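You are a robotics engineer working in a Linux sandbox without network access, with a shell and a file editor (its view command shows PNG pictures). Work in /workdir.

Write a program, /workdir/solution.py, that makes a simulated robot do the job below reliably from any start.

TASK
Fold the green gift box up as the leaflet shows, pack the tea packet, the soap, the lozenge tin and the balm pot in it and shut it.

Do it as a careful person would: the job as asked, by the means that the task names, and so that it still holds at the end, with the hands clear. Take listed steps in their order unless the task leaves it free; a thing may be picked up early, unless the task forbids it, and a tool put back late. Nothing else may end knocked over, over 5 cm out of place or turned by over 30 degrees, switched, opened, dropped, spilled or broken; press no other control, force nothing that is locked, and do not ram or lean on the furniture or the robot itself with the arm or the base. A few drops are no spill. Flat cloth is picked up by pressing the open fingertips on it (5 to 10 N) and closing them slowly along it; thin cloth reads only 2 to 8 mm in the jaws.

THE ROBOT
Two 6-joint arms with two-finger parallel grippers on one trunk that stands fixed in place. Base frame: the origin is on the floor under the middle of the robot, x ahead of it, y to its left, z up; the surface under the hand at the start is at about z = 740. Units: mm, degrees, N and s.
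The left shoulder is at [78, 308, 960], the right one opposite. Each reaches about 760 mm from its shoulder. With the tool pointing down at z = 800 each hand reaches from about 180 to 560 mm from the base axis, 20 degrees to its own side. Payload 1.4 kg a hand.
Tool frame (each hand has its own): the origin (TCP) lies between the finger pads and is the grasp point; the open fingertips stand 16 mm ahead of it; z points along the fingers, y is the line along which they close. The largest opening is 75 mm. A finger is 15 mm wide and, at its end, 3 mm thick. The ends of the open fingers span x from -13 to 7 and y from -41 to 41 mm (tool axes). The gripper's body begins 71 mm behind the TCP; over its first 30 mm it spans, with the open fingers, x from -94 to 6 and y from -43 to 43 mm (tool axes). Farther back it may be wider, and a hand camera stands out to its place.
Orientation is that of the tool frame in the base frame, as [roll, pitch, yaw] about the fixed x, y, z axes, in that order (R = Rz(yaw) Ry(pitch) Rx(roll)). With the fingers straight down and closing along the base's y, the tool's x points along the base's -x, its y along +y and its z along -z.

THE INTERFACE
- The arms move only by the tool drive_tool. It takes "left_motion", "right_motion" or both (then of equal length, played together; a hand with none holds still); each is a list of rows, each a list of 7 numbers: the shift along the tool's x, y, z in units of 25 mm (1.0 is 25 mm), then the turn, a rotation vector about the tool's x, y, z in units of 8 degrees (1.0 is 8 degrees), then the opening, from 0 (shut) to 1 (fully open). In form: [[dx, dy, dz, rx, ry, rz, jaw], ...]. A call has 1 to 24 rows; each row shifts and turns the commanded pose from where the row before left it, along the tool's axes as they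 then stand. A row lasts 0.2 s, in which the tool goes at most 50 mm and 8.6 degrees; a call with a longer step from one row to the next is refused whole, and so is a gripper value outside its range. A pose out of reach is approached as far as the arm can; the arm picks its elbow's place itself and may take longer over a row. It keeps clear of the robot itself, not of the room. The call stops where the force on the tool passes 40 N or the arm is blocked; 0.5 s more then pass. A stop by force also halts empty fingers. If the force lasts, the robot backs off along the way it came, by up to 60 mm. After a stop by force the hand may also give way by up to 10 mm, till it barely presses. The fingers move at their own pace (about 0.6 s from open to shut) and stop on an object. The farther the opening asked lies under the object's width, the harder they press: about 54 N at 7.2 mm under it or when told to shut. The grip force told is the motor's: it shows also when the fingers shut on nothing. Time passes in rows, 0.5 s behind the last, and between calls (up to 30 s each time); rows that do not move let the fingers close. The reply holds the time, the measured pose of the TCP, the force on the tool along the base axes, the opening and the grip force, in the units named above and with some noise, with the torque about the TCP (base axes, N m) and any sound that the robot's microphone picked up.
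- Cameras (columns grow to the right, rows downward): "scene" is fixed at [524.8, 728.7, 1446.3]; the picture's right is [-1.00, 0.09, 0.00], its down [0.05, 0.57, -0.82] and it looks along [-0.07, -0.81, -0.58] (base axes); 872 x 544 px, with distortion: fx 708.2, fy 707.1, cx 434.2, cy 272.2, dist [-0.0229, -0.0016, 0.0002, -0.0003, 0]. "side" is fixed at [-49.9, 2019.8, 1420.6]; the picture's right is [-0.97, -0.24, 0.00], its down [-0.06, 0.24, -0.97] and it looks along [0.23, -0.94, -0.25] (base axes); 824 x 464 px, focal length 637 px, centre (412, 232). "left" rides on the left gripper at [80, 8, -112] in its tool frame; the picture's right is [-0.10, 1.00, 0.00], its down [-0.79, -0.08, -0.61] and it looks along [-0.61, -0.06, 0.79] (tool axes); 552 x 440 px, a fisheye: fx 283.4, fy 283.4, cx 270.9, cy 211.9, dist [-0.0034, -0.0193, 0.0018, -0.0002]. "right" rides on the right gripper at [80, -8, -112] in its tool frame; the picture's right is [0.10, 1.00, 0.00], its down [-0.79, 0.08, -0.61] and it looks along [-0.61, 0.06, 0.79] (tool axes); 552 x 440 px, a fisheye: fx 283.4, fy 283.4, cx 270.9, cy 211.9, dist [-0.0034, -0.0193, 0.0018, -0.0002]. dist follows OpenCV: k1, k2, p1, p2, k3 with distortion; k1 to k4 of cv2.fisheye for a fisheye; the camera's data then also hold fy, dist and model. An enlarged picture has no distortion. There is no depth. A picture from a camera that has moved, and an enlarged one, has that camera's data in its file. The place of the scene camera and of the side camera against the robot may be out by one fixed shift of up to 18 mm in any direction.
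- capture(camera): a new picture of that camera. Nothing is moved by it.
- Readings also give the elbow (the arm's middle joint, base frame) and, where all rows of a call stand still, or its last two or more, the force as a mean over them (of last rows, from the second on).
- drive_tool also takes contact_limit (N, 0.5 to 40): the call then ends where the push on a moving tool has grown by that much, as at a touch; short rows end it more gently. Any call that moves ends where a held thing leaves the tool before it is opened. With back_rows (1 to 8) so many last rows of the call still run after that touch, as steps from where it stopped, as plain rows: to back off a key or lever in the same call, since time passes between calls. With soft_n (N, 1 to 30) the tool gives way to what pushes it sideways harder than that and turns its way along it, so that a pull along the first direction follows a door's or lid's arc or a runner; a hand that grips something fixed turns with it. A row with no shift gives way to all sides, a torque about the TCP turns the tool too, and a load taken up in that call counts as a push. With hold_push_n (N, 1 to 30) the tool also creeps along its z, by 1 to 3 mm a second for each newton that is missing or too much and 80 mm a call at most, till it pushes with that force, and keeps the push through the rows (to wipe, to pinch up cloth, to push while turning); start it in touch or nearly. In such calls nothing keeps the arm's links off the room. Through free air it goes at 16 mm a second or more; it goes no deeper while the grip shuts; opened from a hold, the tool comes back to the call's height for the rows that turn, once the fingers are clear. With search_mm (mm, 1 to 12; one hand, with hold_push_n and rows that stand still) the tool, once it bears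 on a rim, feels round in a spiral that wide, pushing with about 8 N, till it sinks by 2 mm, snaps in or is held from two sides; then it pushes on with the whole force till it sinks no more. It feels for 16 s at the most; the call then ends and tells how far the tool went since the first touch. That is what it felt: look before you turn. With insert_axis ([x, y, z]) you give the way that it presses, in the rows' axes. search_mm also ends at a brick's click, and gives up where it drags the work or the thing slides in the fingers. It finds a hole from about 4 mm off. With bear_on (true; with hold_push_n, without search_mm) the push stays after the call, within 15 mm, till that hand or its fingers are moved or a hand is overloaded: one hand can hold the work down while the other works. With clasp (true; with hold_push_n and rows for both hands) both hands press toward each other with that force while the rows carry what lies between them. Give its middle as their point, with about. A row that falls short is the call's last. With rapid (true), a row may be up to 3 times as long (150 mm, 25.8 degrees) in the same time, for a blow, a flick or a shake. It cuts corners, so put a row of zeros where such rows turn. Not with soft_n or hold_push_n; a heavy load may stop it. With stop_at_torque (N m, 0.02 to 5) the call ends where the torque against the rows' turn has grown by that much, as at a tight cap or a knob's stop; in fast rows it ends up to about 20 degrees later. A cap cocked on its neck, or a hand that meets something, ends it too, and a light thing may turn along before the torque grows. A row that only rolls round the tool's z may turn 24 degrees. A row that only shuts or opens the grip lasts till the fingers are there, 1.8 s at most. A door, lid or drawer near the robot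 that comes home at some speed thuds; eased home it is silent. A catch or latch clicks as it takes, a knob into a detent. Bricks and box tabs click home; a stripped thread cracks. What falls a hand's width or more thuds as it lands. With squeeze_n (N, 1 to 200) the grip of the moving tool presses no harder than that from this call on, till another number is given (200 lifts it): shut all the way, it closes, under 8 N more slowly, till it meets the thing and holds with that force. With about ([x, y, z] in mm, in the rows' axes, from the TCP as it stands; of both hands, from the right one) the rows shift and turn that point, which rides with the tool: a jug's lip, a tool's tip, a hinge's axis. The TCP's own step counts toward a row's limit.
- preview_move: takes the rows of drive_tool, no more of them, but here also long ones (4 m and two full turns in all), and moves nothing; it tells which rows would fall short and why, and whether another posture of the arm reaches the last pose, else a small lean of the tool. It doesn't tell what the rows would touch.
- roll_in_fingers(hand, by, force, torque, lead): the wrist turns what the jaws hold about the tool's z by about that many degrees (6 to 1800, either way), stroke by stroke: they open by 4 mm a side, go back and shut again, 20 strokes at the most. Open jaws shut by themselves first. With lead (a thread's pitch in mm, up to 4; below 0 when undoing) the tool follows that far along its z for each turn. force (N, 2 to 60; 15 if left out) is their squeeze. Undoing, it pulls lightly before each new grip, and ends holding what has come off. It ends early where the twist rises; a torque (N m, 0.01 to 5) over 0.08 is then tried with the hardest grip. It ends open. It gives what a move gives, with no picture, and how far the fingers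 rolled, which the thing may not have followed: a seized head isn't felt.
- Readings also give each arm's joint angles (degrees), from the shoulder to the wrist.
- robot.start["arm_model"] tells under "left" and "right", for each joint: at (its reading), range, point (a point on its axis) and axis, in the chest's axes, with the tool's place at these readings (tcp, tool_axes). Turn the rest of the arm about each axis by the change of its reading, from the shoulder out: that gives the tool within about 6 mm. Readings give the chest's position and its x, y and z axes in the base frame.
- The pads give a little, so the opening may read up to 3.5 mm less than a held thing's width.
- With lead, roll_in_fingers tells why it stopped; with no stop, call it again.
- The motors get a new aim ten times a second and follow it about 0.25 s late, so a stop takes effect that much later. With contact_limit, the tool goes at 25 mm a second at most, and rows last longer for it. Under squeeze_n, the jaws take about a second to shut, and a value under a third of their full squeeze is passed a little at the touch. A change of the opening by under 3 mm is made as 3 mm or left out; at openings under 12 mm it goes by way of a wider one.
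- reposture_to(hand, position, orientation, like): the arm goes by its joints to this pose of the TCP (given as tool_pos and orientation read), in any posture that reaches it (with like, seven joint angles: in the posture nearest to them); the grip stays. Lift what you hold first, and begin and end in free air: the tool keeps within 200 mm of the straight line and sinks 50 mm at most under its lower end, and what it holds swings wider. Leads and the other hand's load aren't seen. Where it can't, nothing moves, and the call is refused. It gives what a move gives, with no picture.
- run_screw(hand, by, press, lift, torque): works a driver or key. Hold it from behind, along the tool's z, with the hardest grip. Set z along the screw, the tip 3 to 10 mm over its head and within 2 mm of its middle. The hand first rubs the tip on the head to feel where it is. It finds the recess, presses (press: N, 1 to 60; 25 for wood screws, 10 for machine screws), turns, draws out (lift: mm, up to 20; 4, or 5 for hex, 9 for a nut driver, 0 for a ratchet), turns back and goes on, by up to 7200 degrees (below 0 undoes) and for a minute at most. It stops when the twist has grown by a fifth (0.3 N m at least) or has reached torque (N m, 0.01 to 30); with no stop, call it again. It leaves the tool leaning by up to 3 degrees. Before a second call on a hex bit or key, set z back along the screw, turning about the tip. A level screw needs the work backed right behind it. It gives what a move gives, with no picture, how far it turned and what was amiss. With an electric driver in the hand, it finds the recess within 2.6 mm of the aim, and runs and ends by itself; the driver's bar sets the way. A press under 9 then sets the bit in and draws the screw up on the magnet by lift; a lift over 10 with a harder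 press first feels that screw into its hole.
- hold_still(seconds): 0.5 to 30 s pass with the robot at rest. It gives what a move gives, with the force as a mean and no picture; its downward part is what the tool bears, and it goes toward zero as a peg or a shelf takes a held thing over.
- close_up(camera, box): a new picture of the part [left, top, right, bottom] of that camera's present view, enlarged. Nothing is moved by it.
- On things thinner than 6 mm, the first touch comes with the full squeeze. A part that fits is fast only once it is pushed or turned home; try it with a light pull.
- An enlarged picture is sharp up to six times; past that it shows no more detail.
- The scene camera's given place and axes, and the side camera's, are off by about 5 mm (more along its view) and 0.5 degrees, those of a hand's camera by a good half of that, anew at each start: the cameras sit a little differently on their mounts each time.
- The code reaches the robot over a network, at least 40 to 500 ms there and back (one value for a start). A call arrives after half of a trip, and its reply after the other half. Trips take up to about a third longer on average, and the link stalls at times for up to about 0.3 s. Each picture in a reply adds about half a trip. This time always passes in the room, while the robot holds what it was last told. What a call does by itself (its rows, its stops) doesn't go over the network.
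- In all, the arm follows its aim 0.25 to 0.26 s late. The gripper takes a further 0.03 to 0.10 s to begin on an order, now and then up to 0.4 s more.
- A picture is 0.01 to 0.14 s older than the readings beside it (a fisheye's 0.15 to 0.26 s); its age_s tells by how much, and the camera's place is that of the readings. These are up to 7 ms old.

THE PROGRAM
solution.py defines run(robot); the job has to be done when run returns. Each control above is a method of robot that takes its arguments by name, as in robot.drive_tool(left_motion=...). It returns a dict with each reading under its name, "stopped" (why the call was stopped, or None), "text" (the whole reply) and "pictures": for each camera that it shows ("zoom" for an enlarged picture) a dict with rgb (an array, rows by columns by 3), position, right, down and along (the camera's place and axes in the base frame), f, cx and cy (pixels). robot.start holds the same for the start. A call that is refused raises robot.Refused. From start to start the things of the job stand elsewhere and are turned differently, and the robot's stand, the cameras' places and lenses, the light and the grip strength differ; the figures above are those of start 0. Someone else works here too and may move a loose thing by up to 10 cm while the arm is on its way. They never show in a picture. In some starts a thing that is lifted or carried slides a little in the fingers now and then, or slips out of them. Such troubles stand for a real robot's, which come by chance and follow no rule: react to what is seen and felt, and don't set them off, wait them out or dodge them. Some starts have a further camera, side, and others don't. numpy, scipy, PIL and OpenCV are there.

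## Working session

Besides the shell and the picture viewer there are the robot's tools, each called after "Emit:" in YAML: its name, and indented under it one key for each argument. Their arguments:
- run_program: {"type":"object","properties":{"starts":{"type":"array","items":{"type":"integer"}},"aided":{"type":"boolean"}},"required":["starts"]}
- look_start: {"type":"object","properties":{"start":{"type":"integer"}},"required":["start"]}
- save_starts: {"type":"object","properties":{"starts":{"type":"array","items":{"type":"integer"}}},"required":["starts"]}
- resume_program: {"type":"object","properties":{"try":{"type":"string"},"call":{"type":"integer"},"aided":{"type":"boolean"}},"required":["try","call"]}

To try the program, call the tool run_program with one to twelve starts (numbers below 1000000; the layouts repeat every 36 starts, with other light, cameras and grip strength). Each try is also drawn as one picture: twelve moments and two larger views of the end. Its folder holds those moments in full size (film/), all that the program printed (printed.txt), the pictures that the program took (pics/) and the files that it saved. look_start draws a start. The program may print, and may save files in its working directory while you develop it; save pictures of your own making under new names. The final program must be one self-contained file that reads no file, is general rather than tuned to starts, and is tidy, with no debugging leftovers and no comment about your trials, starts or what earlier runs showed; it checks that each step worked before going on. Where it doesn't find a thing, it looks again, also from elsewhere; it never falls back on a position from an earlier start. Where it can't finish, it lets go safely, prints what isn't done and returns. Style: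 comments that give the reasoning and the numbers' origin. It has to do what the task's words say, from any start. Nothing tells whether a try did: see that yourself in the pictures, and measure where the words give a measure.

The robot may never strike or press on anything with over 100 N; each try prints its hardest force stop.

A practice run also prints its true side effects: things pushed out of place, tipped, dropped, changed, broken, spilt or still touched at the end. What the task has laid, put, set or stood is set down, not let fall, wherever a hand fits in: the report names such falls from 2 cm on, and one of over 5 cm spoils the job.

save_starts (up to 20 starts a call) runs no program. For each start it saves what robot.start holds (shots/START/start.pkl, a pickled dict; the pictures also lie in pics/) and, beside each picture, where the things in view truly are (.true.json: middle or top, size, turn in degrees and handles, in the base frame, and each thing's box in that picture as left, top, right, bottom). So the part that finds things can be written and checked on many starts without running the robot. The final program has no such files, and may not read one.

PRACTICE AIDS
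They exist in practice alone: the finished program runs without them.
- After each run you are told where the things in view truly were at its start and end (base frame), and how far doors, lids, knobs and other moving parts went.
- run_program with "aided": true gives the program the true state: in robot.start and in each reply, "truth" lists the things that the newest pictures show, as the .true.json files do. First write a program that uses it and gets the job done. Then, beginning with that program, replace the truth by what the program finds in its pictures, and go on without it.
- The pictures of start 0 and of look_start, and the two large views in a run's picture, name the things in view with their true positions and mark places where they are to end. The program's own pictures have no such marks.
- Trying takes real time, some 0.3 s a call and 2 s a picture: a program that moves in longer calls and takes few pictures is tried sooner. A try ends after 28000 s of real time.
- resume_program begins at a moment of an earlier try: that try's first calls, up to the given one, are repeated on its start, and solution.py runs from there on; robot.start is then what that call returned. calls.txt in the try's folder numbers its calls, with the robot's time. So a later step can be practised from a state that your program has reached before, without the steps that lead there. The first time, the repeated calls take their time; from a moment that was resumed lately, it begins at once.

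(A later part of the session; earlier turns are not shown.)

Emit:
run_program:
  starts: [56,68,72,73,75,76,78,79]
  aided: true

```text
start 56: the program ran to its end; ended at 750 s after 483 calls; force stops 1, the hardest at 40 N; side effects: none; picture: runs/075_start56/film.png
truly, at the start (base frame, mm): green gift box middle [286.0, -210.0, 741.0], turned -178.0 degrees; tea packet middle [242.0, 127.0, 758.0], turned -115.0 degrees; green gift box inside top [286.0, -212.0, 742.0], turned -178.0 degrees; soap middle [285.0, 213.0, 758.0], turned -115.0 degrees; lozenge tin middle [360.0, 175.0, 757.0], turned -115.0 degrees; balm pot middle [317.0, 90.0, 757.0], turned -117.0 degrees; goods board middle [301.0, 151.0, 744.0], turned -117.0 degrees; green gift box wall top middle [282.0, -83.0, 741.0], turned to -0.0 degrees (shut 90.0, open 0.0); green gift box front wall middle [283.0, -110.0, 741.0], turned to -0.0 degrees (shut 90.0, open 0.0); green gift box inner wall middle [282.0, -56.0, 741.0], turned to -0.0 degrees (shut 90.0, open 0.0); yellow t-shirt middle [532.0, 212.0, 774.0], its own corners (two of the hem, then the upper outer ends) [[471.0, 215.0, 742.0], [529.0, 215.0, 741.0], [557.0, 116.0, 741.0], [495.0, 286.0, 741.0]], the middle of its top edge [614.0, 190.0, 742.0], 19% lying open; green gift box right front ear middle [173.0, -111.0, 741.0], turned to -0.0 degrees (shut 90.0, open 0.0); green gift box left front ear middle [393.0, -105.0, 741.0], turned to -0.0 degrees (shut 90.0, open 0.0); green gift box right side middle [175.0, -213.0, 741.0], turned to 0.0 degrees (shut 90.0, open 0.0); green gift box left side middle [397.0, -207.0, 741.0], turned to 0.0 degrees (shut 90.0, open 0.0); green gift box back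 wall middle [289.0, -310.0, 741.0], turned to -0.0 degrees (shut 90.0, open 0.0)
truly, at the end (base frame, mm): green gift box middle [269.0, -569.0, 741.0], turned 153.0 degrees; tea packet middle [242.0, 127.0, 758.0], turned -115.0 degrees; green gift box inside top [268.0, -570.0, 743.0], turned 153.0 degrees; soap middle [285.0, 213.0, 758.0], turned -115.0 degrees; lozenge tin middle [360.0, 176.0, 757.0], turned -115.0 degrees; balm pot middle [317.0, 90.0, 757.0], turned -117.0 degrees; green gift box inner wall middle [338.0, -432.0, 749.0], turned to 14.6 degrees (shut 90.0, open 0.0); green gift box wall top middle [326.0, -455.0, 741.0], turned to 3.5 degrees (shut 90.0, open 0.0); green gift box front wall middle [314.0, -479.0, 741.0], turned to 0.0 degrees (shut 90.0, open 0.0); green gift box right front ear middle [250.0, -478.0, 766.0], turned to 90.1 degrees (shut 90.0, open 0.0); green gift box left front ear middle [353.0, -531.0, 767.0], turned to 91.6 degrees (shut 90.0, open 0.0); green gift box right side middle [192.0, -530.0, 766.0], turned to 89.1 degrees (shut 90.0, open 0.0); green gift box left side middle [347.0, -608.0, 766.0], turned to 87.7 degrees (shut 90.0, open 0.0); green gift box right back ear middle [183.0, -605.0, 766.0], turned to 94.3 degrees (shut 90.0, open 0.0); green gift box left back ear middle [291.0, -659.0, 766.0], turned to 93.7 degrees (shut 90.0, open 0.0); leaflet middle [563.0, -320.0, 873.0], turned -92.0 degrees
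truly, parts that move: green gift box wall top turns from 90 (shut) to 0 (open) degrees: -0 at the start, -0 to 14.9 on the way, 3.5 at the end; green gift box front wall turns from 90 (shut) to 0 (open) degrees: -0 at the start, -0.2 to 0.3 on the way, 0 at the end; green gift box inner wall turns from 90 (shut) to 0 (open) degrees: -0 at the start, -0 to 31.9 on the way, 14.6 at the end; green gift box right front ear turns from 90 (shut) to 0 (open) degrees: -0 at the start, -27.8 to 160.4 on the way, 90.1 at the end; green gift box left front ear turns from 90 (shut) to 0 (open) degrees: -0 at the start, -22.6 to 163.2 on the way, 91.6 at the end; green gift box right side turns from 90 (shut) to 0 (open) degrees: 0 at the start, 0 to 150.2 on the way, 89.1 at the end; green gift box left side turns from 90 (shut) to 0 (open) degrees: 0 at the start, 0 to 148 on the way, 87.7 at the end; green gift box back wall turns from 90 (shut) to 0 (open) degrees: -0 at the start, -0.7 to 0.4 on the way, -0 at the end

start 68: the program ran to its end; ended at 1204 s after 795 calls; force stops 0; side effects: none; picture: runs/075_start68/film.png
truly, at the start (base frame, mm): green gift box middle [309.0, -162.0, 741.0], turned 110.0 degrees; tea packet middle [485.0, 75.0, 758.0], turned -139.0 degrees; green gift box inside top [307.0, -163.0, 742.0], turned 110.0 degrees; soap middle [560.0, 135.0, 758.0], turned -139.0 degrees; lozenge tin middle [612.0, 69.0, 757.0], turned -139.0 degrees; balm pot middle [538.0, 9.0, 757.0], turned -141.0 degrees; green gift box front wall middle [403.0, -128.0, 741.0], turned to -0.0 degrees (shut 90.0, open 0.0); green gift box wall top middle [428.0, -118.0, 741.0], turned to -0.0 degrees (shut 90.0, open 0.0); green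 gift box left side middle [347.0, -266.0, 741.0], turned to 0.0 degrees (shut 90.0, open 0.0); green gift box left front ear middle [443.0, -231.0, 741.0], turned to -0.0 degrees (shut 90.0, open 0.0); green gift box inner wall middle [453.0, -109.0, 741.0], turned to -0.0 degrees (shut 90.0, open 0.0); green gift box back wall middle [215.0, -197.0, 741.0], turned to -0.0 degrees (shut 90.0, open 0.0); green gift box right side middle [270.0, -58.0, 741.0], turned to 0.0 degrees (shut 90.0, open 0.0); green gift box right front ear middle [366.0, -23.0, 741.0], turned to -0.0 degrees (shut 90.0, open 0.0); green gift box left back ear middle [254.0, -300.0, 741.0], turned to 0.0 degrees (shut 90.0, open 0.0); green gift box right back ear middle [177.0, -93.0, 741.0], turned to 0.0 degrees (shut 90.0, open 0.0)
truly, at the end (base frame, mm): green gift box middle [335.0, -32.0, 741.0], turned -138.0 degrees; tea packet middle [331.0, -69.0, 752.0], turned 41.0 degrees; green gift box inside top [336.0, -33.0, 742.0], turned -138.0 degrees; soap middle [341.0, 10.0, 752.0], turned 42.0 degrees; lozenge tin middle [622.0, 79.0, 757.0], turned -138.0 degrees; balm pot middle [548.0, 17.0, 757.0], turned -140.0 degrees; green gift box right back ear middle [339.0, -124.0, 765.0], turned to 93.7 degrees (shut 90.0, open 0.0); green gift box right side middle [272.0, -90.0, 766.0], turned to 89.8 degrees (shut 90.0, open 0.0); green gift box wall top middle [286.0, 22.0, 790.0], turned to 85.9 degrees (shut 90.0, open 0.0); green gift box right front ear middle [244.0, -16.0, 765.0], turned to 89.6 degrees (shut 90.0, open 0.0); green gift box inner wall middle [289.0, 20.0, 766.0], turned to 93.2 degrees (shut 90.0, open 0.0); green gift box front wall middle [284.0, 24.0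, 766.0], turned to 89.4 degrees (shut 90.0, open 0.0); green gift box left back ear middle [427.0, -45.0, 765.0], turned to 92.6 degrees (shut 90.0, open 0.0); green gift box back wall middle [402.0, -105.0, 748.0], turned to 15.0 degrees (shut 90.0, open 0.0); green gift box left side middle [399.0, 26.0, 766.0], turned to 91.2 degrees (shut 90.0, open 0.0); green gift box left front ear middle [328.0, 60.0, 765.0], turned to 89.6 degrees (shut 90.0, open 0.0)
truly, parts that move: green gift box front wall turns from 90 (shut) to 0 (open) degrees: -0 at the start, -0.5 to 93.1 on the way, 89.4 at the end; green gift box wall top turns from 90 (shut) to 0 (open) degrees: -0 at the start, -0 to 104.8 on the way, 85.9 at the end; green gift box left side turns from 90 (shut) to 0 (open) degrees: 0 at the start, 0 to 143.3 on the way, 91.2 at the end; green gift box left front ear turns from 90 (shut) to 0 (open) degrees: -0 at the start, -16.7 to 159.4 on the way, 89.6 at the end; green gift box inner wall turns from 90 (shut) to 0 (open) degrees: -0 at the start, -0 to 108.4 on the way, 93.2 at the end; green gift box back wall turns from 90 (shut) to 0 (open) degrees: -0 at the start, -0.8 to 74.9 on the way, 15 at the end; green gift box right side turns from 90 (shut) to 0 (open) degrees: 0 at the start, 0 to 141.7 on the way, 89.8 at the end; green gift box right front ear turns from 90 (shut) to 0 (open) degrees: -0 at the start, -12.1 to 157.2 on the way, 89.6 at the end

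start 72: the program ran to its end; ended at 1006 s after 641 calls; force stops 0; side effects: none; picture: runs/075_start72/film.png
truly, at the start (base frame, mm): green gift box middle [407.0, -266.0, 741.0], turned -169.0 degrees; tea packet middle [459.0, 7.0, 758.0], turned -89.0 degrees; green gift box inside top [408.0, -267.0, 742.0], turned -169.0 degrees; soap middle [462.0, 103.0, 758.0], turned -89.0 degrees; lozenge tin middle [546.0, 100.0, 757.0], turned -89.0 degrees; balm pot middle [543.0, 4.0, 757.0], turned -91.0 degrees; green gift box right side middle [299.0, -286.0, 741.0], turned to -0.0 degrees (shut 90.0, open 0.0); green gift box front wall middle [389.0, -168.0, 741.0], turned to -0.0 degrees (shut 90.0, open 0.0); green gift box right front ear middle [280.0, -186.0, 741.0], turned to -0.0 degrees (shut 90.0, open 0.0); green gift box wall top middle [384.0, -141.0, 741.0], turned to -0.0 degrees (shut 90.0, open 0.0); green gift box back wall middle [426.0, -364.0, 741.0], turned to -0.0 degrees (shut 90.0, open 0.0); green gift box inner wall middle [379.0, -115.0, 741.0], turned to -0.0 degrees (shut 90.0, open 0.0); green gift box right back ear middle [317.0, -384.0, 741.0], turned to 0.0 degrees (shut 90.0, open 0.0); green gift box left side middle [516.0, -246.0, 741.0], turned to 0.0 degrees (shut 90.0, open 0.0); green gift box left front ear middle [497.0, -145.0, 741.0], turned to -0.0 degrees (shut 90.0, open 0.0); green gift box left back ear middle [534.0, -343.0, 741.0], turned to 0.0 degrees (shut 90.0, open 0.0)
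truly, at the end (base frame, mm): green gift box middle [382.0, -151.0, 741.0], turned 167.0 degrees; tea packet middle [348.0, -174.0, 752.0], turned 166.0 degrees; green gift box inside top [382.0, -153.0, 742.0], turned 167.0 degrees; soap middle [462.0, 103.0, 758.0], turned -89.0 degrees; lozenge tin middle [546.0, 100.0, 757.0], turned -89.0 degrees; balm pot middle [543.0, 4.0, 757.0], turned -91.0 degrees; green gift box right back ear middle [308.0, -209.0, 765.0], turned to 89.6 degrees (shut 90.0, open 0.0); green gift box right lid wing middle [265.0, -300.0, 821.0], turned to 96.0 degrees (shut 90.0, open 0.0); green gift box right side middle [299.0, -131.0, 766.0], turned to 90.9 degrees (shut 90.0, open 0.0); green gift box lid middle [341.0, -325.0, 803.0], turned to -1.0 degrees (shut 90.0, open 0.0); green gift box back wall middle [360.0, -245.0, 754.0], turned to 31.6 degrees (shut 90.0, open 0.0); green gift box wall top middle [399.0, -80.0, 790.0], turned to 81.7 degrees (shut 90.0, open 0.0); green gift box left back ear middle [424.0, -235.0, 766.0], turned to 91.7 degrees (shut 90.0, open 0.0); green gift box left lid wing middle [421.0, -337.0, 821.0], turned to 96.3 degrees (shut 90.0, open 0.0); green gift box inner wall middle [399.0, -84.0, 767.0], turned to 97.4 degrees (shut 90.0, open 0.0); green gift box front wall middle [400.0, -78.0, 766.0], turned to 89.5 degrees (shut 90.0, open 0.0)
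truly, parts that move: green gift box right side turns from 90 (shut) to 0 (open) degrees: -0 at the start, -0 to 149.8 on the way, 90.9 at the end; green gift box front wall turns from 90 (shut) to 0 (open) degrees: -0 at the start, -0.1 to 95.9 on the way, 89.5 at the end; green gift box right front ear turns from 90 (shut) to 0 (open) degrees: -0 at the start, -27.4 to 160.6 on the way, 89.6 at the end; green gift box wall top turns from 90 (shut) to 0 (open) degrees: -0 at the start, -0 to 93.9 on the way, 81.7 at the end; green gift box back wall turns from 90 (shut) to 0 (open) degrees: -0 at the start, -0.3 to 76.7 on the way, 31.6 at the end; green gift box inner wall turns from 90 (shut) to 0 (open) degrees: -0 at the start, -0 to 107.1 on the way, 97.4 at the end; green gift box right back ear turns from 90 (shut) to 0 (open) degrees: 0 at the start, -27.8 to 160 on the way, 89.6 at the end; green gift box left side turns from 90 (shut) to 0 (open) degrees: 0 at the start, 0 to 146.7 on the way, 89 at the end

start 73: the program ran to its end; ended at 1002 s after 663 calls; force stops 0; side effects: none; picture: runs/075_start73/film.png
truly, at the start (base frame, mm): green gift box middle [489.0, -212.0, 741.0], turned -163.0 degrees; tea packet middle [388.0, 76.0, 758.0], turned -92.0 degrees; green gift box inside top [490.0, -213.0, 742.0], turned -163.0 degrees; soap middle [395.0, 172.0, 758.0], turned -92.0 degrees; lozenge tin middle [478.0, 166.0, 757.0], turned -92.0 degrees; balm pot middle [472.0, 70.0, 757.0], turned -94.0 degrees; green gift box right side middle [384.0, -245.0, 741.0], turned to 0.0 degrees (shut 90.0, open 0.0); green gift box right front ear middle [354.0, -148.0, 741.0], turned to -0.0 degrees (shut 90.0, open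 0.0); green gift box front wall middle [460.0, -116.0, 741.0], turned to -0.0 degrees (shut 90.0, open 0.0); green gift box wall top middle [451.0, -91.0, 741.0], turned to -0.0 degrees (shut 90.0, open 0.0); green gift box right back ear middle [414.0, -340.0, 741.0], turned to 0.0 degrees (shut 90.0, open 0.0); green gift box inner wall middle [443.0, -65.0, 741.0], turned to -0.0 degrees (shut 90.0, open 0.0); green gift box back wall middle [519.0, -307.0, 741.0], turned to -0.0 degrees (shut 90.0, open 0.0); goods board middle [433.0, 121.0, 744.0], turned -94.0 degrees; green gift box left side middle [595.0, -179.0, 741.0], turned to 0.0 degrees (shut 90.0, open 0.0); green gift box left front ear middle [564.0, -82.0, 741.0], turned to -0.0 degrees (shut 90.0, open 0.0)
truly, at the end (base frame, mm): green gift box middle [387.0, -160.0, 741.0], turned -177.0 degrees; tea packet middle [357.0, -194.0, 752.0], turned -177.0 degrees; green gift box inside top [387.0, -162.0, 742.0], turned -177.0 degrees; soap middle [414.0, -136.0, 752.0], turned -177.0 degrees; lozenge tin middle [348.0, -135.0, 751.0], turned 2.0 degrees; balm pot middle [425.0, -191.0, 752.0], turned -133.0 degrees; green gift box right back ear middle [331.0, -236.0, 765.0], turned to 89.5 degrees (shut 90.0, open 0.0); green gift box back wall middle [391.0, -237.0, 766.0], turned to 87.6 degrees (shut 90.0, open 0.0); green gift box left back ear middle [450.0, -230.0, 766.0], turned to 89.6 degrees (shut 90.0, open 0.0); green gift box right lid wing middle [307.0, -168.0, 768.0], turned to 95.6 degrees (shut 90.0, open 0.0); green gift box lid middle [387.0, -167.0, 787.0], turned to 94.9 degrees (shut 90.0, open 0.0); green gift box right side middle [301.0, -165.0, 766.0], turned to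 90.3 degrees (shut 90.0, open 0.0); goods board middle [434.0, 121.0, 744.0], turned -94.0 degrees; green gift box left lid wing middle [468.0, -160.0, 768.0], turned to 95.0 degrees (shut 90.0, open 0.0); green gift box left side middle [473.0, -156.0, 766.0], turned to 89.6 degrees (shut 90.0, open 0.0); green gift box wall top middle [384.0, -87.0, 790.0], turned to 84.6 degrees (shut 90.0, open 0.0)
truly, parts that move: green gift box right side turns from 90 (shut) to 0 (open) degrees: 0 at the start, 0 to 142.7 on the way, 90.3 at the end; green gift box right front ear turns from 90 (shut) to 0 (open) degrees: -0 at the start, -13.1 to 160.8 on the way, 89.6 at the end; green gift box front wall turns from 90 (shut) to 0 (open) degrees: -0 at the start, -0.1 to 98.2 on the way, 89.4 at the end; green gift box wall top turns from 90 (shut) to 0 (open) degrees: -0 at the start, -0.4 to 107.2 on the way, 84.6 at the end; green gift box right back ear turns from 90 (shut) to 0 (open) degrees: 0 at the start, -13 to 158.6 on the way, 89.5 at the end; green gift box inner wall turns from 90 (shut) to 0 (open) degrees: -0 at the start, -0 to 108.6 on the way, 94.5 at the end; green gift box back wall turns from 90 (shut) to 0 (open) degrees: -0 at the start, -0.8 to 90.5 on the way, 87.6 at the end; green gift box left side turns from 90 (shut) to 0 (open) degrees: 0 at the start, 0 to 147.5 on the way, 89.6 at the end

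start 75: the program ran to its end; ended at 1285 s after 774 calls; force stops 0; side effects: none; picture: runs/075_start75/film.png
truly, at the start (base frame, mm): green gift box middle [521.0, -255.0, 741.0], turned 159.0 degrees; tea packet middle [426.0, 81.0, 758.0], turned -106.0 degrees; green gift box inside top [520.0, -256.0, 742.0], turned 159.0 degrees; soap middle [456.0, 172.0, 758.0], turned -106.0 degrees; lozenge tin middle [536.0, 146.0, 757.0], turned -106.0 degrees; balm pot middle [506.0, 55.0, 757.0], turned -108.0 degrees; green gift box right side middle [417.0, -215.0, 741.0], turned to 0.0 degrees (shut 90.0, open 0.0); green gift box right back ear middle [382.0, -307.0, 741.0], turned to 0.0 degrees (shut 90.0, open 0.0); green gift box right front ear middle [454.0, -120.0, 741.0], turned to -0.0 degrees (shut 90.0, open 0.0); goods board middle [481.0, 113.0, 744.0], turned -108.0 degrees; green gift box back wall middle [484.0, -348.0, 741.0], turned to -0.0 degrees (shut 90.0, open 0.0); green gift box front wall middle [557.0, -161.0, 741.0], turned to -0.0 degrees (shut 90.0, open 0.0); green gift box right lid wing middle [355.0, -403.0, 741.0], turned to 0.0 degrees (shut 90.0, open 0.0); green gift box wall top middle [567.0, -136.0, 741.0], turned to -0.0 degrees (shut 90.0, open 0.0); green gift box inner wall middle [576.0, -111.0, 741.0], turned to -0.0 degrees (shut 90.0, open 0.0); green gift box lid middle [450.0, -437.0, 741.0], turned to 0.0 degrees (shut 90.0, open 0.0)
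truly, at the end (base frame, mm): green gift box middle [410.0, -99.0, 741.0], turned 179.0 degrees; tea packet middle [377.0, -131.0, 752.0], turned 180.0 degrees; green gift box inside top [410.0, -100.0, 742.0], turned 179.0 degrees; soap middle [443.0, -76.0, 752.0], turned 179.0 degrees; lozenge tin middle [373.0, -72.0, 751.0], turned 179.0 degrees; balm pot middle [442.0, -133.0, 752.0], turned -154.0 degrees; green gift box right back ear middle [350.0, -170.0, 766.0], turned to 92.0 degrees (shut 90.0, open 0.0); green gift box back wall middle [410.0, -175.0, 766.0], turned to 88.0 degrees (shut 90.0, open 0.0); green gift box left back ear middle [470.0, -171.0, 765.0], turned to 92.1 degrees (shut 90.0, open 0.0); goods board middle [481.0, 113.0, 744.0], turned -108.0 degrees; green gift box right lid wing middle [330.0, -102.0, 768.0], turned to 96.9 degrees (shut 90.0, open 0.0); green gift box right side middle [324.0, -98.0, 766.0], turned to 89.6 degrees (shut 90.0, open 0.0); green gift box lid middle [410.0, -105.0, 787.0], turned to 94.2 degrees (shut 90.0, open 0.0); green gift box right front ear middle [354.0, -25.0, 766.0], turned to 89.6 degrees (shut 90.0, open 0.0); green gift box left lid wing middle [491.0, -103.0, 768.0], turned to 96.3 degrees (shut 90.0, open 0.0); green gift box wall top middle [411.0, -26.0, 790.0], turned to 85.2 degrees (shut 90.0, open 0.0)
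truly, parts that move: green gift box right side turns from 90 (shut) to 0 (open) degrees: 0 at the start, 0 to 145.5 on the way, 89.6 at the end; green gift box right back ear turns from 90 (shut) to 0 (open) degrees: 0 at the start, -21.4 to 159.4 on the way, 92 at the end; green gift box right front ear turns from 90 (shut) to 0 (open) degrees: -0 at the start, -21.5 to 157.6 on the way, 89.6 at the end; green gift box back wall turns from 90 (shut) to 0 (open) degrees: -0 at the start, -0.5 to 90.6 on the way, 88 at the end; green gift box front wall turns from 90 (shut) to 0 (open) degrees: -0 at the start, -0.1 to 90.6 on the way, 89.4 at the end; green gift box right lid wing turns from 90 (shut) to 0 (open) degrees: 0 at the start, 0 to 172 on the way, 96.9 at the end; green gift box wall top turns from 90 (shut) to 0 (open) degrees: -0 at the start, -0 to 110.6 on the way, 85.2 at the end; green gift box inner wall turns from 90 (shut) to 0 (open) degrees: -0 at the start, -0.1 to 106.3 on the way, 93.9 at the end

start 76: the program ran to its end; ended at 1130 s after 689 calls; force stops 0; side effects: none; picture: runs/075_start76/film.png
truly, at the start (base frame, mm): green gift box middle [470.0, -253.0, 741.0], turned 168.0 degrees; tea packet middle [423.0, 41.0, 758.0], turned -90.0 degrees; green gift box inside top [469.0, -254.0, 742.0], turned 168.0 degrees; soap middle [426.0, 137.0, 758.0], turned -90.0 degrees; lozenge tin middle [509.0, 135.0, 757.0], turned -90.0 degrees; balm pot middle [507.0, 39.0, 757.0], turned -92.0 degrees; goods board middle [466.0, 88.0, 744.0], turned -92.0 degrees; green gift box right front ear middle [382.0, -130.0, 741.0], turned to -0.0 degrees (shut 90.0, open 0.0); green gift box right side middle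 [361.0, -230.0, 741.0], turned to 0.0 degrees (shut 90.0, open 0.0); green gift box front wall middle [490.0, -155.0, 741.0], turned to -0.0 degrees (shut 90.0, open 0.0); green gift box wall top middle [495.0, -128.0, 741.0], turned to -0.0 degrees (shut 90.0, open 0.0); green gift box right back ear middle [341.0, -327.0, 741.0], turned to 0.0 degrees (shut 90.0, open 0.0); green gift box inner wall middle [501.0, -102.0, 741.0], turned to -0.0 degrees (shut 90.0, open 0.0); green gift box back wall middle [449.0, -350.0, 741.0], turned to -0.0 degrees (shut 90.0, open 0.0); green gift box right lid wing middle [330.0, -427.0, 741.0], turned to 0.0 degrees (shut 90.0, open 0.0); green gift box left front ear middle [598.0, -175.0, 741.0], turned to -0.0 degrees (shut 90.0, open 0.0)
truly, at the end (base frame, mm): green gift box middle [417.0, -163.0, 741.0], turned 177.0 degrees; tea packet middle [384.0, -192.0, 752.0], turned 177.0 degrees; green gift box inside top [417.0, -165.0, 742.0], turned 177.0 degrees; soap middle [452.0, -139.0, 752.0], turned 177.0 degrees; lozenge tin middle [382.0, -135.0, 751.0], turned -3.0 degrees; balm pot middle [507.0, 39.0, 757.0], turned -92.0 degrees; green gift box right back ear middle [354.0, -234.0, 766.0], turned to 86.3 degrees (shut 90.0, open 0.0); green gift box right side middle [331.0, -159.0, 766.0], turned to 89.5 degrees (shut 90.0, open 0.0); green gift box right lid wing middle [329.0, -332.0, 819.0], turned to 97.2 degrees (shut 90.0, open 0.0); green gift box wall top middle [421.0, -90.0, 790.0], turned to 82.9 degrees (shut 90.0, open 0.0); green gift box back wall middle [412.0, -259.0, 754.0], turned to 30.8 degrees (shut 90.0, open 0.0); green gift box lid middle [408.0, -342.0, 802.0], turned to -0.9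 degrees (shut 90.0, open 0.0); green gift box left back ear middle [473.0, -238.0, 766.0], turned to 90.9 degrees (shut 90.0, open 0.0); green gift box inner wall middle [421.0, -93.0, 767.0], turned to 96.2 degrees (shut 90.0, open 0.0); green gift box right front ear middle [364.0, -87.0, 766.0], turned to 89.6 degrees (shut 90.0, open 0.0); green gift box front wall middle [421.0, -87.0, 766.0], turned to 89.5 degrees (shut 90.0, open 0.0)
truly, parts that move: green gift box right front ear turns from 90 (shut) to 0 (open) degrees: -0 at the start, -11 to 159.8 on the way, 89.6 at the end; green gift box right side turns from 90 (shut) to 0 (open) degrees: 0 at the start, 0 to 141.2 on the way, 89.5 at the end; green gift box front wall turns from 90 (shut) to 0 (open) degrees: -0 at the start, -0.1 to 101.9 on the way, 89.5 at the end; green gift box wall top turns from 90 (shut) to 0 (open) degrees: -0 at the start, -0 to 100.3 on the way, 82.9 at the end; green gift box right back ear turns from 90 (shut) to 0 (open) degrees: 0 at the start, -11 to 159.5 on the way, 86.3 at the end; green gift box inner wall turns from 90 (shut) to 0 (open) degrees: -0 at the start, -0 to 108.3 on the way, 96.2 at the end; green gift box back wall turns from 90 (shut) to 0 (open) degrees: -0 at the start, -0.8 to 75.3 on the way, 30.8 at the end; green gift box right lid wing turns from 90 (shut) to 0 (open) degrees: 0 at the start, 0 to 172 on the way, 97.2 at the end

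start 78: the program ran to its end; ended at 1142 s after 747 calls; force stops 0; side effects: none; picture: runs/075_start78/film.png
truly, at the start (base frame, mm): green gift box middle [497.0, -212.0, 741.0], turned 171.0 degrees; tea packet middle [379.0, 76.0, 758.0], turned -97.0 degrees; green gift box inside top [497.0, -214.0, 742.0], turned 171.0 degrees; soap middle [395.0, 170.0, 758.0], turned -97.0 degrees; lozenge tin middle [478.0, 156.0, 757.0], turned -97.0 degrees; balm pot middle [462.0, 62.0, 757.0], turned -99.0 degrees; green gift box right front ear middle [404.0, -94.0, 741.0], turned to -0.0 degrees (shut 90.0, open 0.0); green gift box right side middle [388.0, -195.0, 741.0], turned to 0.0 degrees (shut 90.0, open 0.0); green gift box right back ear middle [372.0, -293.0, 741.0], turned to 0.0 degrees (shut 90.0, open 0.0); green gift box front wall middle [513.0, -113.0, 741.0], turned to -0.0 degrees (shut 90.0, open 0.0); green gift box wall top middle [517.0, -87.0, 741.0], turned to -0.0 degrees (shut 90.0, open 0.0); green gift box inner wall middle [521.0, -60.0, 741.0], turned to -0.0 degrees (shut 90.0, open 0.0); goods board middle [429.0, 116.0, 744.0], turned -99.0 degrees; green gift box back wall middle [481.0, -311.0, 741.0], turned to -0.0 degrees (shut 90.0, open 0.0); green gift box right lid wing middle [365.0, -392.0, 741.0], turned to 0.0 degrees (shut 90.0, open 0.0)
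truly, at the end (base frame, mm): green gift box middle [405.0, -94.0, 741.0], turned -178.0 degrees; tea packet middle [376.0, -127.0, 752.0], turned -179.0 degrees; green gift box inside top [405.0, -95.0, 742.0], turned -178.0 degrees; soap middle [439.0, -67.0, 752.0], turned 2.0 degrees; lozenge tin middle [369.0, -66.0, 751.0], turned 2.0 degrees; balm pot middle [448.0, -125.0, 752.0], turned -143.0 degrees; green gift box right back ear middle [348.0, -168.0, 765.0], turned to 89.9 degrees (shut 90.0, open 0.0); green gift box back wall middle [408.0, -171.0, 766.0], turned to 87.7 degrees (shut 90.0, open 0.0); goods board middle [429.0, 116.0, 744.0], turned -99.0 degrees; green gift box left back ear middle [467.0, -165.0, 766.0], turned to 90.4 degrees (shut 90.0, open 0.0); green gift box right lid wing middle [325.0, -100.0, 768.0], turned to 96.4 degrees (shut 90.0, open 0.0); green gift box right side middle [319.0, -96.0, 766.0], turned to 89.7 degrees (shut 90.0, open 0.0); green gift box lid middle [406.0, -100.0, 787.0], turned to 94.7 degrees (shut 90.0, open 0.0); green gift box left lid wing middle [486.0, -95.0, 768.0], turned to 95.6 degrees (shut 90.0, open 0.0); green gift box wall top middle [403.0, -21.0, 790.0], turned to 84.5 degrees (shut 90.0, open 0.0); green gift box right front ear middle [346.0, -23.0, 766.0], turned to 89.6 degrees (shut 90.0, open 0.0)
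truly, parts that move: green gift box right front ear turns from 90 (shut) to 0 (open) degrees: -0 at the start, -14.4 to 161 on the way, 89.6 at the end; green gift box right side turns from 90 (shut) to 0 (open) degrees: 0 at the start, 0 to 142.9 on the way, 89.7 at the end; green gift box right back ear turns from 90 (shut) to 0 (open) degrees: 0 at the start, -14.4 to 159.2 on the way, 89.9 at the end; green gift box front wall turns from 90 (shut) to 0 (open) degrees: -0 at the start, -0.1 to 105.6 on the way, 89.5 at the end; green gift box wall top turns from 90 (shut) to 0 (open) degrees: -0 at the start, -0 to 105 on the way, 84.5 at the end; green gift box inner wall turns from 90 (shut) to 0 (open) degrees: -0 at the start, -0 to 108.7 on the way, 94.6 at the end; green gift box back wall turns from 90 (shut) to 0 (open) degrees: -0 at the start, -0.9 to 90.5 on the way, 87.7 at the end; green gift box right lid wing turns from 90 (shut) to 0 (open) degrees: 0 at the start, 0 to 172 on the way, 96.4 at the end

start 79: the program ran to its end; ended at 484 s after 262 calls; force stops 0; side effects: none; picture: runs/075_start79/film.png
truly, at the start (base frame, mm): green gift box middle [490.0, -160.0, 741.0], turned -152.0 degrees; tea packet middle [423.0, 85.0, 758.0], turned -77.0 degrees; green gift box inside top [491.0, -161.0, 742.0], turned -152.0 degrees; soap middle [406.0, 179.0, 758.0], turned -77.0 degrees; lozenge tin middle [488.0, 195.0, 757.0], turned -77.0 degrees; balm pot middle [506.0, 100.0, 757.0], turned -79.0 degrees; green gift box right front ear middle [345.0, -122.0, 741.0], turned to -0.0 degrees (shut 90.0, open 0.0); green gift box inner wall middle [418.0, -24.0, 741.0], turned to -0.0 degrees (shut 90.0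, open 0.0); green gift box wall top middle [430.0, -48.0, 741.0], turned to -0.0 degrees (shut 90.0, open 0.0); green gift box front wall middle [443.0, -72.0, 741.0], turned to -0.0 degrees (shut 90.0, open 0.0); goods board middle [456.0, 140.0, 744.0], turned -79.0 degrees; green gift box right side middle [392.0, -212.0, 741.0], turned to 0.0 degrees (shut 90.0, open 0.0); green gift box left front ear middle [540.0, -18.0, 741.0], turned to -0.0 degrees (shut 90.0, open 0.0); green gift box right back ear middle [439.0, -300.0, 741.0], turned to 0.0 degrees (shut 90.0, open 0.0); green gift box left side middle [588.0, -108.0, 741.0], turned to 0.0 degrees (shut 90.0, open 0.0); green gift box back wall middle [537.0, -248.0, 741.0], turned to -0.0 degrees (shut 90.0, open 0.0)
truly, at the end (base frame, mm): green gift box middle [428.0, -232.0, 741.0], turned 175.0 degrees; tea packet middle [423.0, 85.0, 758.0], turned -77.0 degrees; green gift box inside top [427.0, -233.0, 743.0], turned 175.0 degrees; soap middle [406.0, 179.0, 758.0], turned -77.0 degrees; lozenge tin middle [488.0, 195.0, 757.0], turned -77.0 degrees; balm pot middle [506.0, 100.0, 757.0], turned -79.0 degrees; green gift box left back ear middle [483.0, -307.0, 767.0], turned to 95.9 degrees (shut 90.0, open 0.0); green gift box left side middle [515.0, -239.0, 766.0], turned to 86.3 degrees (shut 90.0, open 0.0); green gift box back wall middle [419.0, -332.0, 741.0], turned to -0.0 degrees (shut 90.0, open 0.0); green gift box right back ear middle [361.0, -297.0, 767.0], turned to 95.0 degrees (shut 90.0, open 0.0); green gift box left front ear middle [492.0, -165.0, 767.0], turned to 91.2 degrees (shut 90.0, open 0.0); green gift box right side middle [340.0, -225.0, 766.0], turned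 to 87.3 degrees (shut 90.0, open 0.0); green gift box lid middle [411.0, -427.0, 741.0], turned to 0.0 degrees (shut 90.0, open 0.0); green gift box left lid wing middle [511.0, -438.0, 741.0], turned to 0.1 degrees (shut 90.0, open 0.0); green gift box right front ear middle [376.0, -154.0, 767.0], turned to 89.8 degrees (shut 90.0, open 0.0); green gift box front wall middle [436.0, -132.0, 741.0], turned to 0.2 degrees (shut 90.0, open 0.0)
truly, parts that move: green gift box right front ear turns from 90 (shut) to 0 (open) degrees: -0 at the start, -25.5 to 161.9 on the way, 89.8 at the end; green gift box inner wall turns from 90 (shut) to 0 (open) degrees: -0 at the start, -0 to -0 on the way, -0 at the end; green gift box wall top turns from 90 (shut) to 0 (open) degrees: -0 at the start, -0 to -0 on the way, -0 at the end; green gift box front wall turns from 90 (shut) to 0 (open) degrees: -0 at the start, -0 to 0.4 on the way, 0.2 at the end; green gift box right side turns from 90 (shut) to 0 (open) degrees: 0 at the start, 0 to 146.6 on the way, 87.3 at the end; green gift box left front ear turns from 90 (shut) to 0 (open) degrees: -0 at the start, -23.7 to 162.3 on the way, 91.2 at the end; green gift box right back ear turns from 90 (shut) to 0 (open) degrees: 0 at the start, -25.5 to 158.9 on the way, 95 at the end; green gift box left side turns from 90 (shut) to 0 (open) degrees: 0 at the start, 0 to 148.5 on the way, 86.3 at the end
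```

```bash
cd /workdir && ls && ls src && wc -l src/*.py
```

```text
__pycache__
dev
pics
runs
shots
solution.py
src
start0
a_core.py
b_box.py
c_see.py
d_goods.py
e1.py
e2.py
e3.py
e4.py
e5.py
e6.py
e7.py
e_bench.py
ed.py
f_fold.py
full.py
g_job.py
h_run.py
l2
lg
mk
mkfinal
mos.py
off.py
t1.py
t10.py
t11.py
t12.py
t13.py
t14.py
t15.py
t16.py
t17.py
t18.py
t2.py
t3.py
t4.py
t5.py
t6.py
t7.py
t8.py
t9.py
y_draw.py
z_dev.py
   380 src/a_core.py
   130 src/b_box.py
   437 src/c_see.py
   149 src/d_goods.py
    11 src/e1.py
    11 src/e2.py
    19 src/e3.py
     3 src/e4.py
    25 src/e5.py
    94 src/e6.py
    15 src/e7.py
   269 src/e_bench.py
     6 src/ed.py
   352 src/f_fold.py
     5 src/full.py
   204 src/g_job.py
    13 src/h_run.py
    16 src/mos.py
    23 src/off.py
     8 src/t1.py
    15 src/t10.py
    11 src/t11.py
     4 src/t12.py
    14 src/t13.py
    14 src/t14.py
    10 src/t15.py
    29 src/t16.py
    14 src/t17.py
    31 src/t18.py
    19 src/t2.py
    11 src/t3.py
    18 src/t4.py
    11 src/t5.py
     8 src/t6.py
    27 src/t7.py
    10 src/t8.py
    27 src/t9.py
    32 src/y_draw.py
    96 src/z_dev.py
  2571 total
```

```bash
cd /workdir && cat lg l2 mk mkfinal; ls runs 2>/dev/null | tail -30
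```

```text
069_start55
070_start54
071_start57
071_start58
071_start59
071_start60
071_start61
071_start74
072_start59
073_start56
073_start62
073_start63
073_start64
073_start65
073_start66
073_start67
073_start68
073_start69
073_start70
073_start71
073_start77
074_start56
075_start56
075_start68
075_start72
075_start73
075_start75
075_start76
075_start78
075_start79cat: lg: No such file or directory
cat: l2: No such file or directory
cat: mk: No such file or directory
cat: mkfinal: No such file or directory
```

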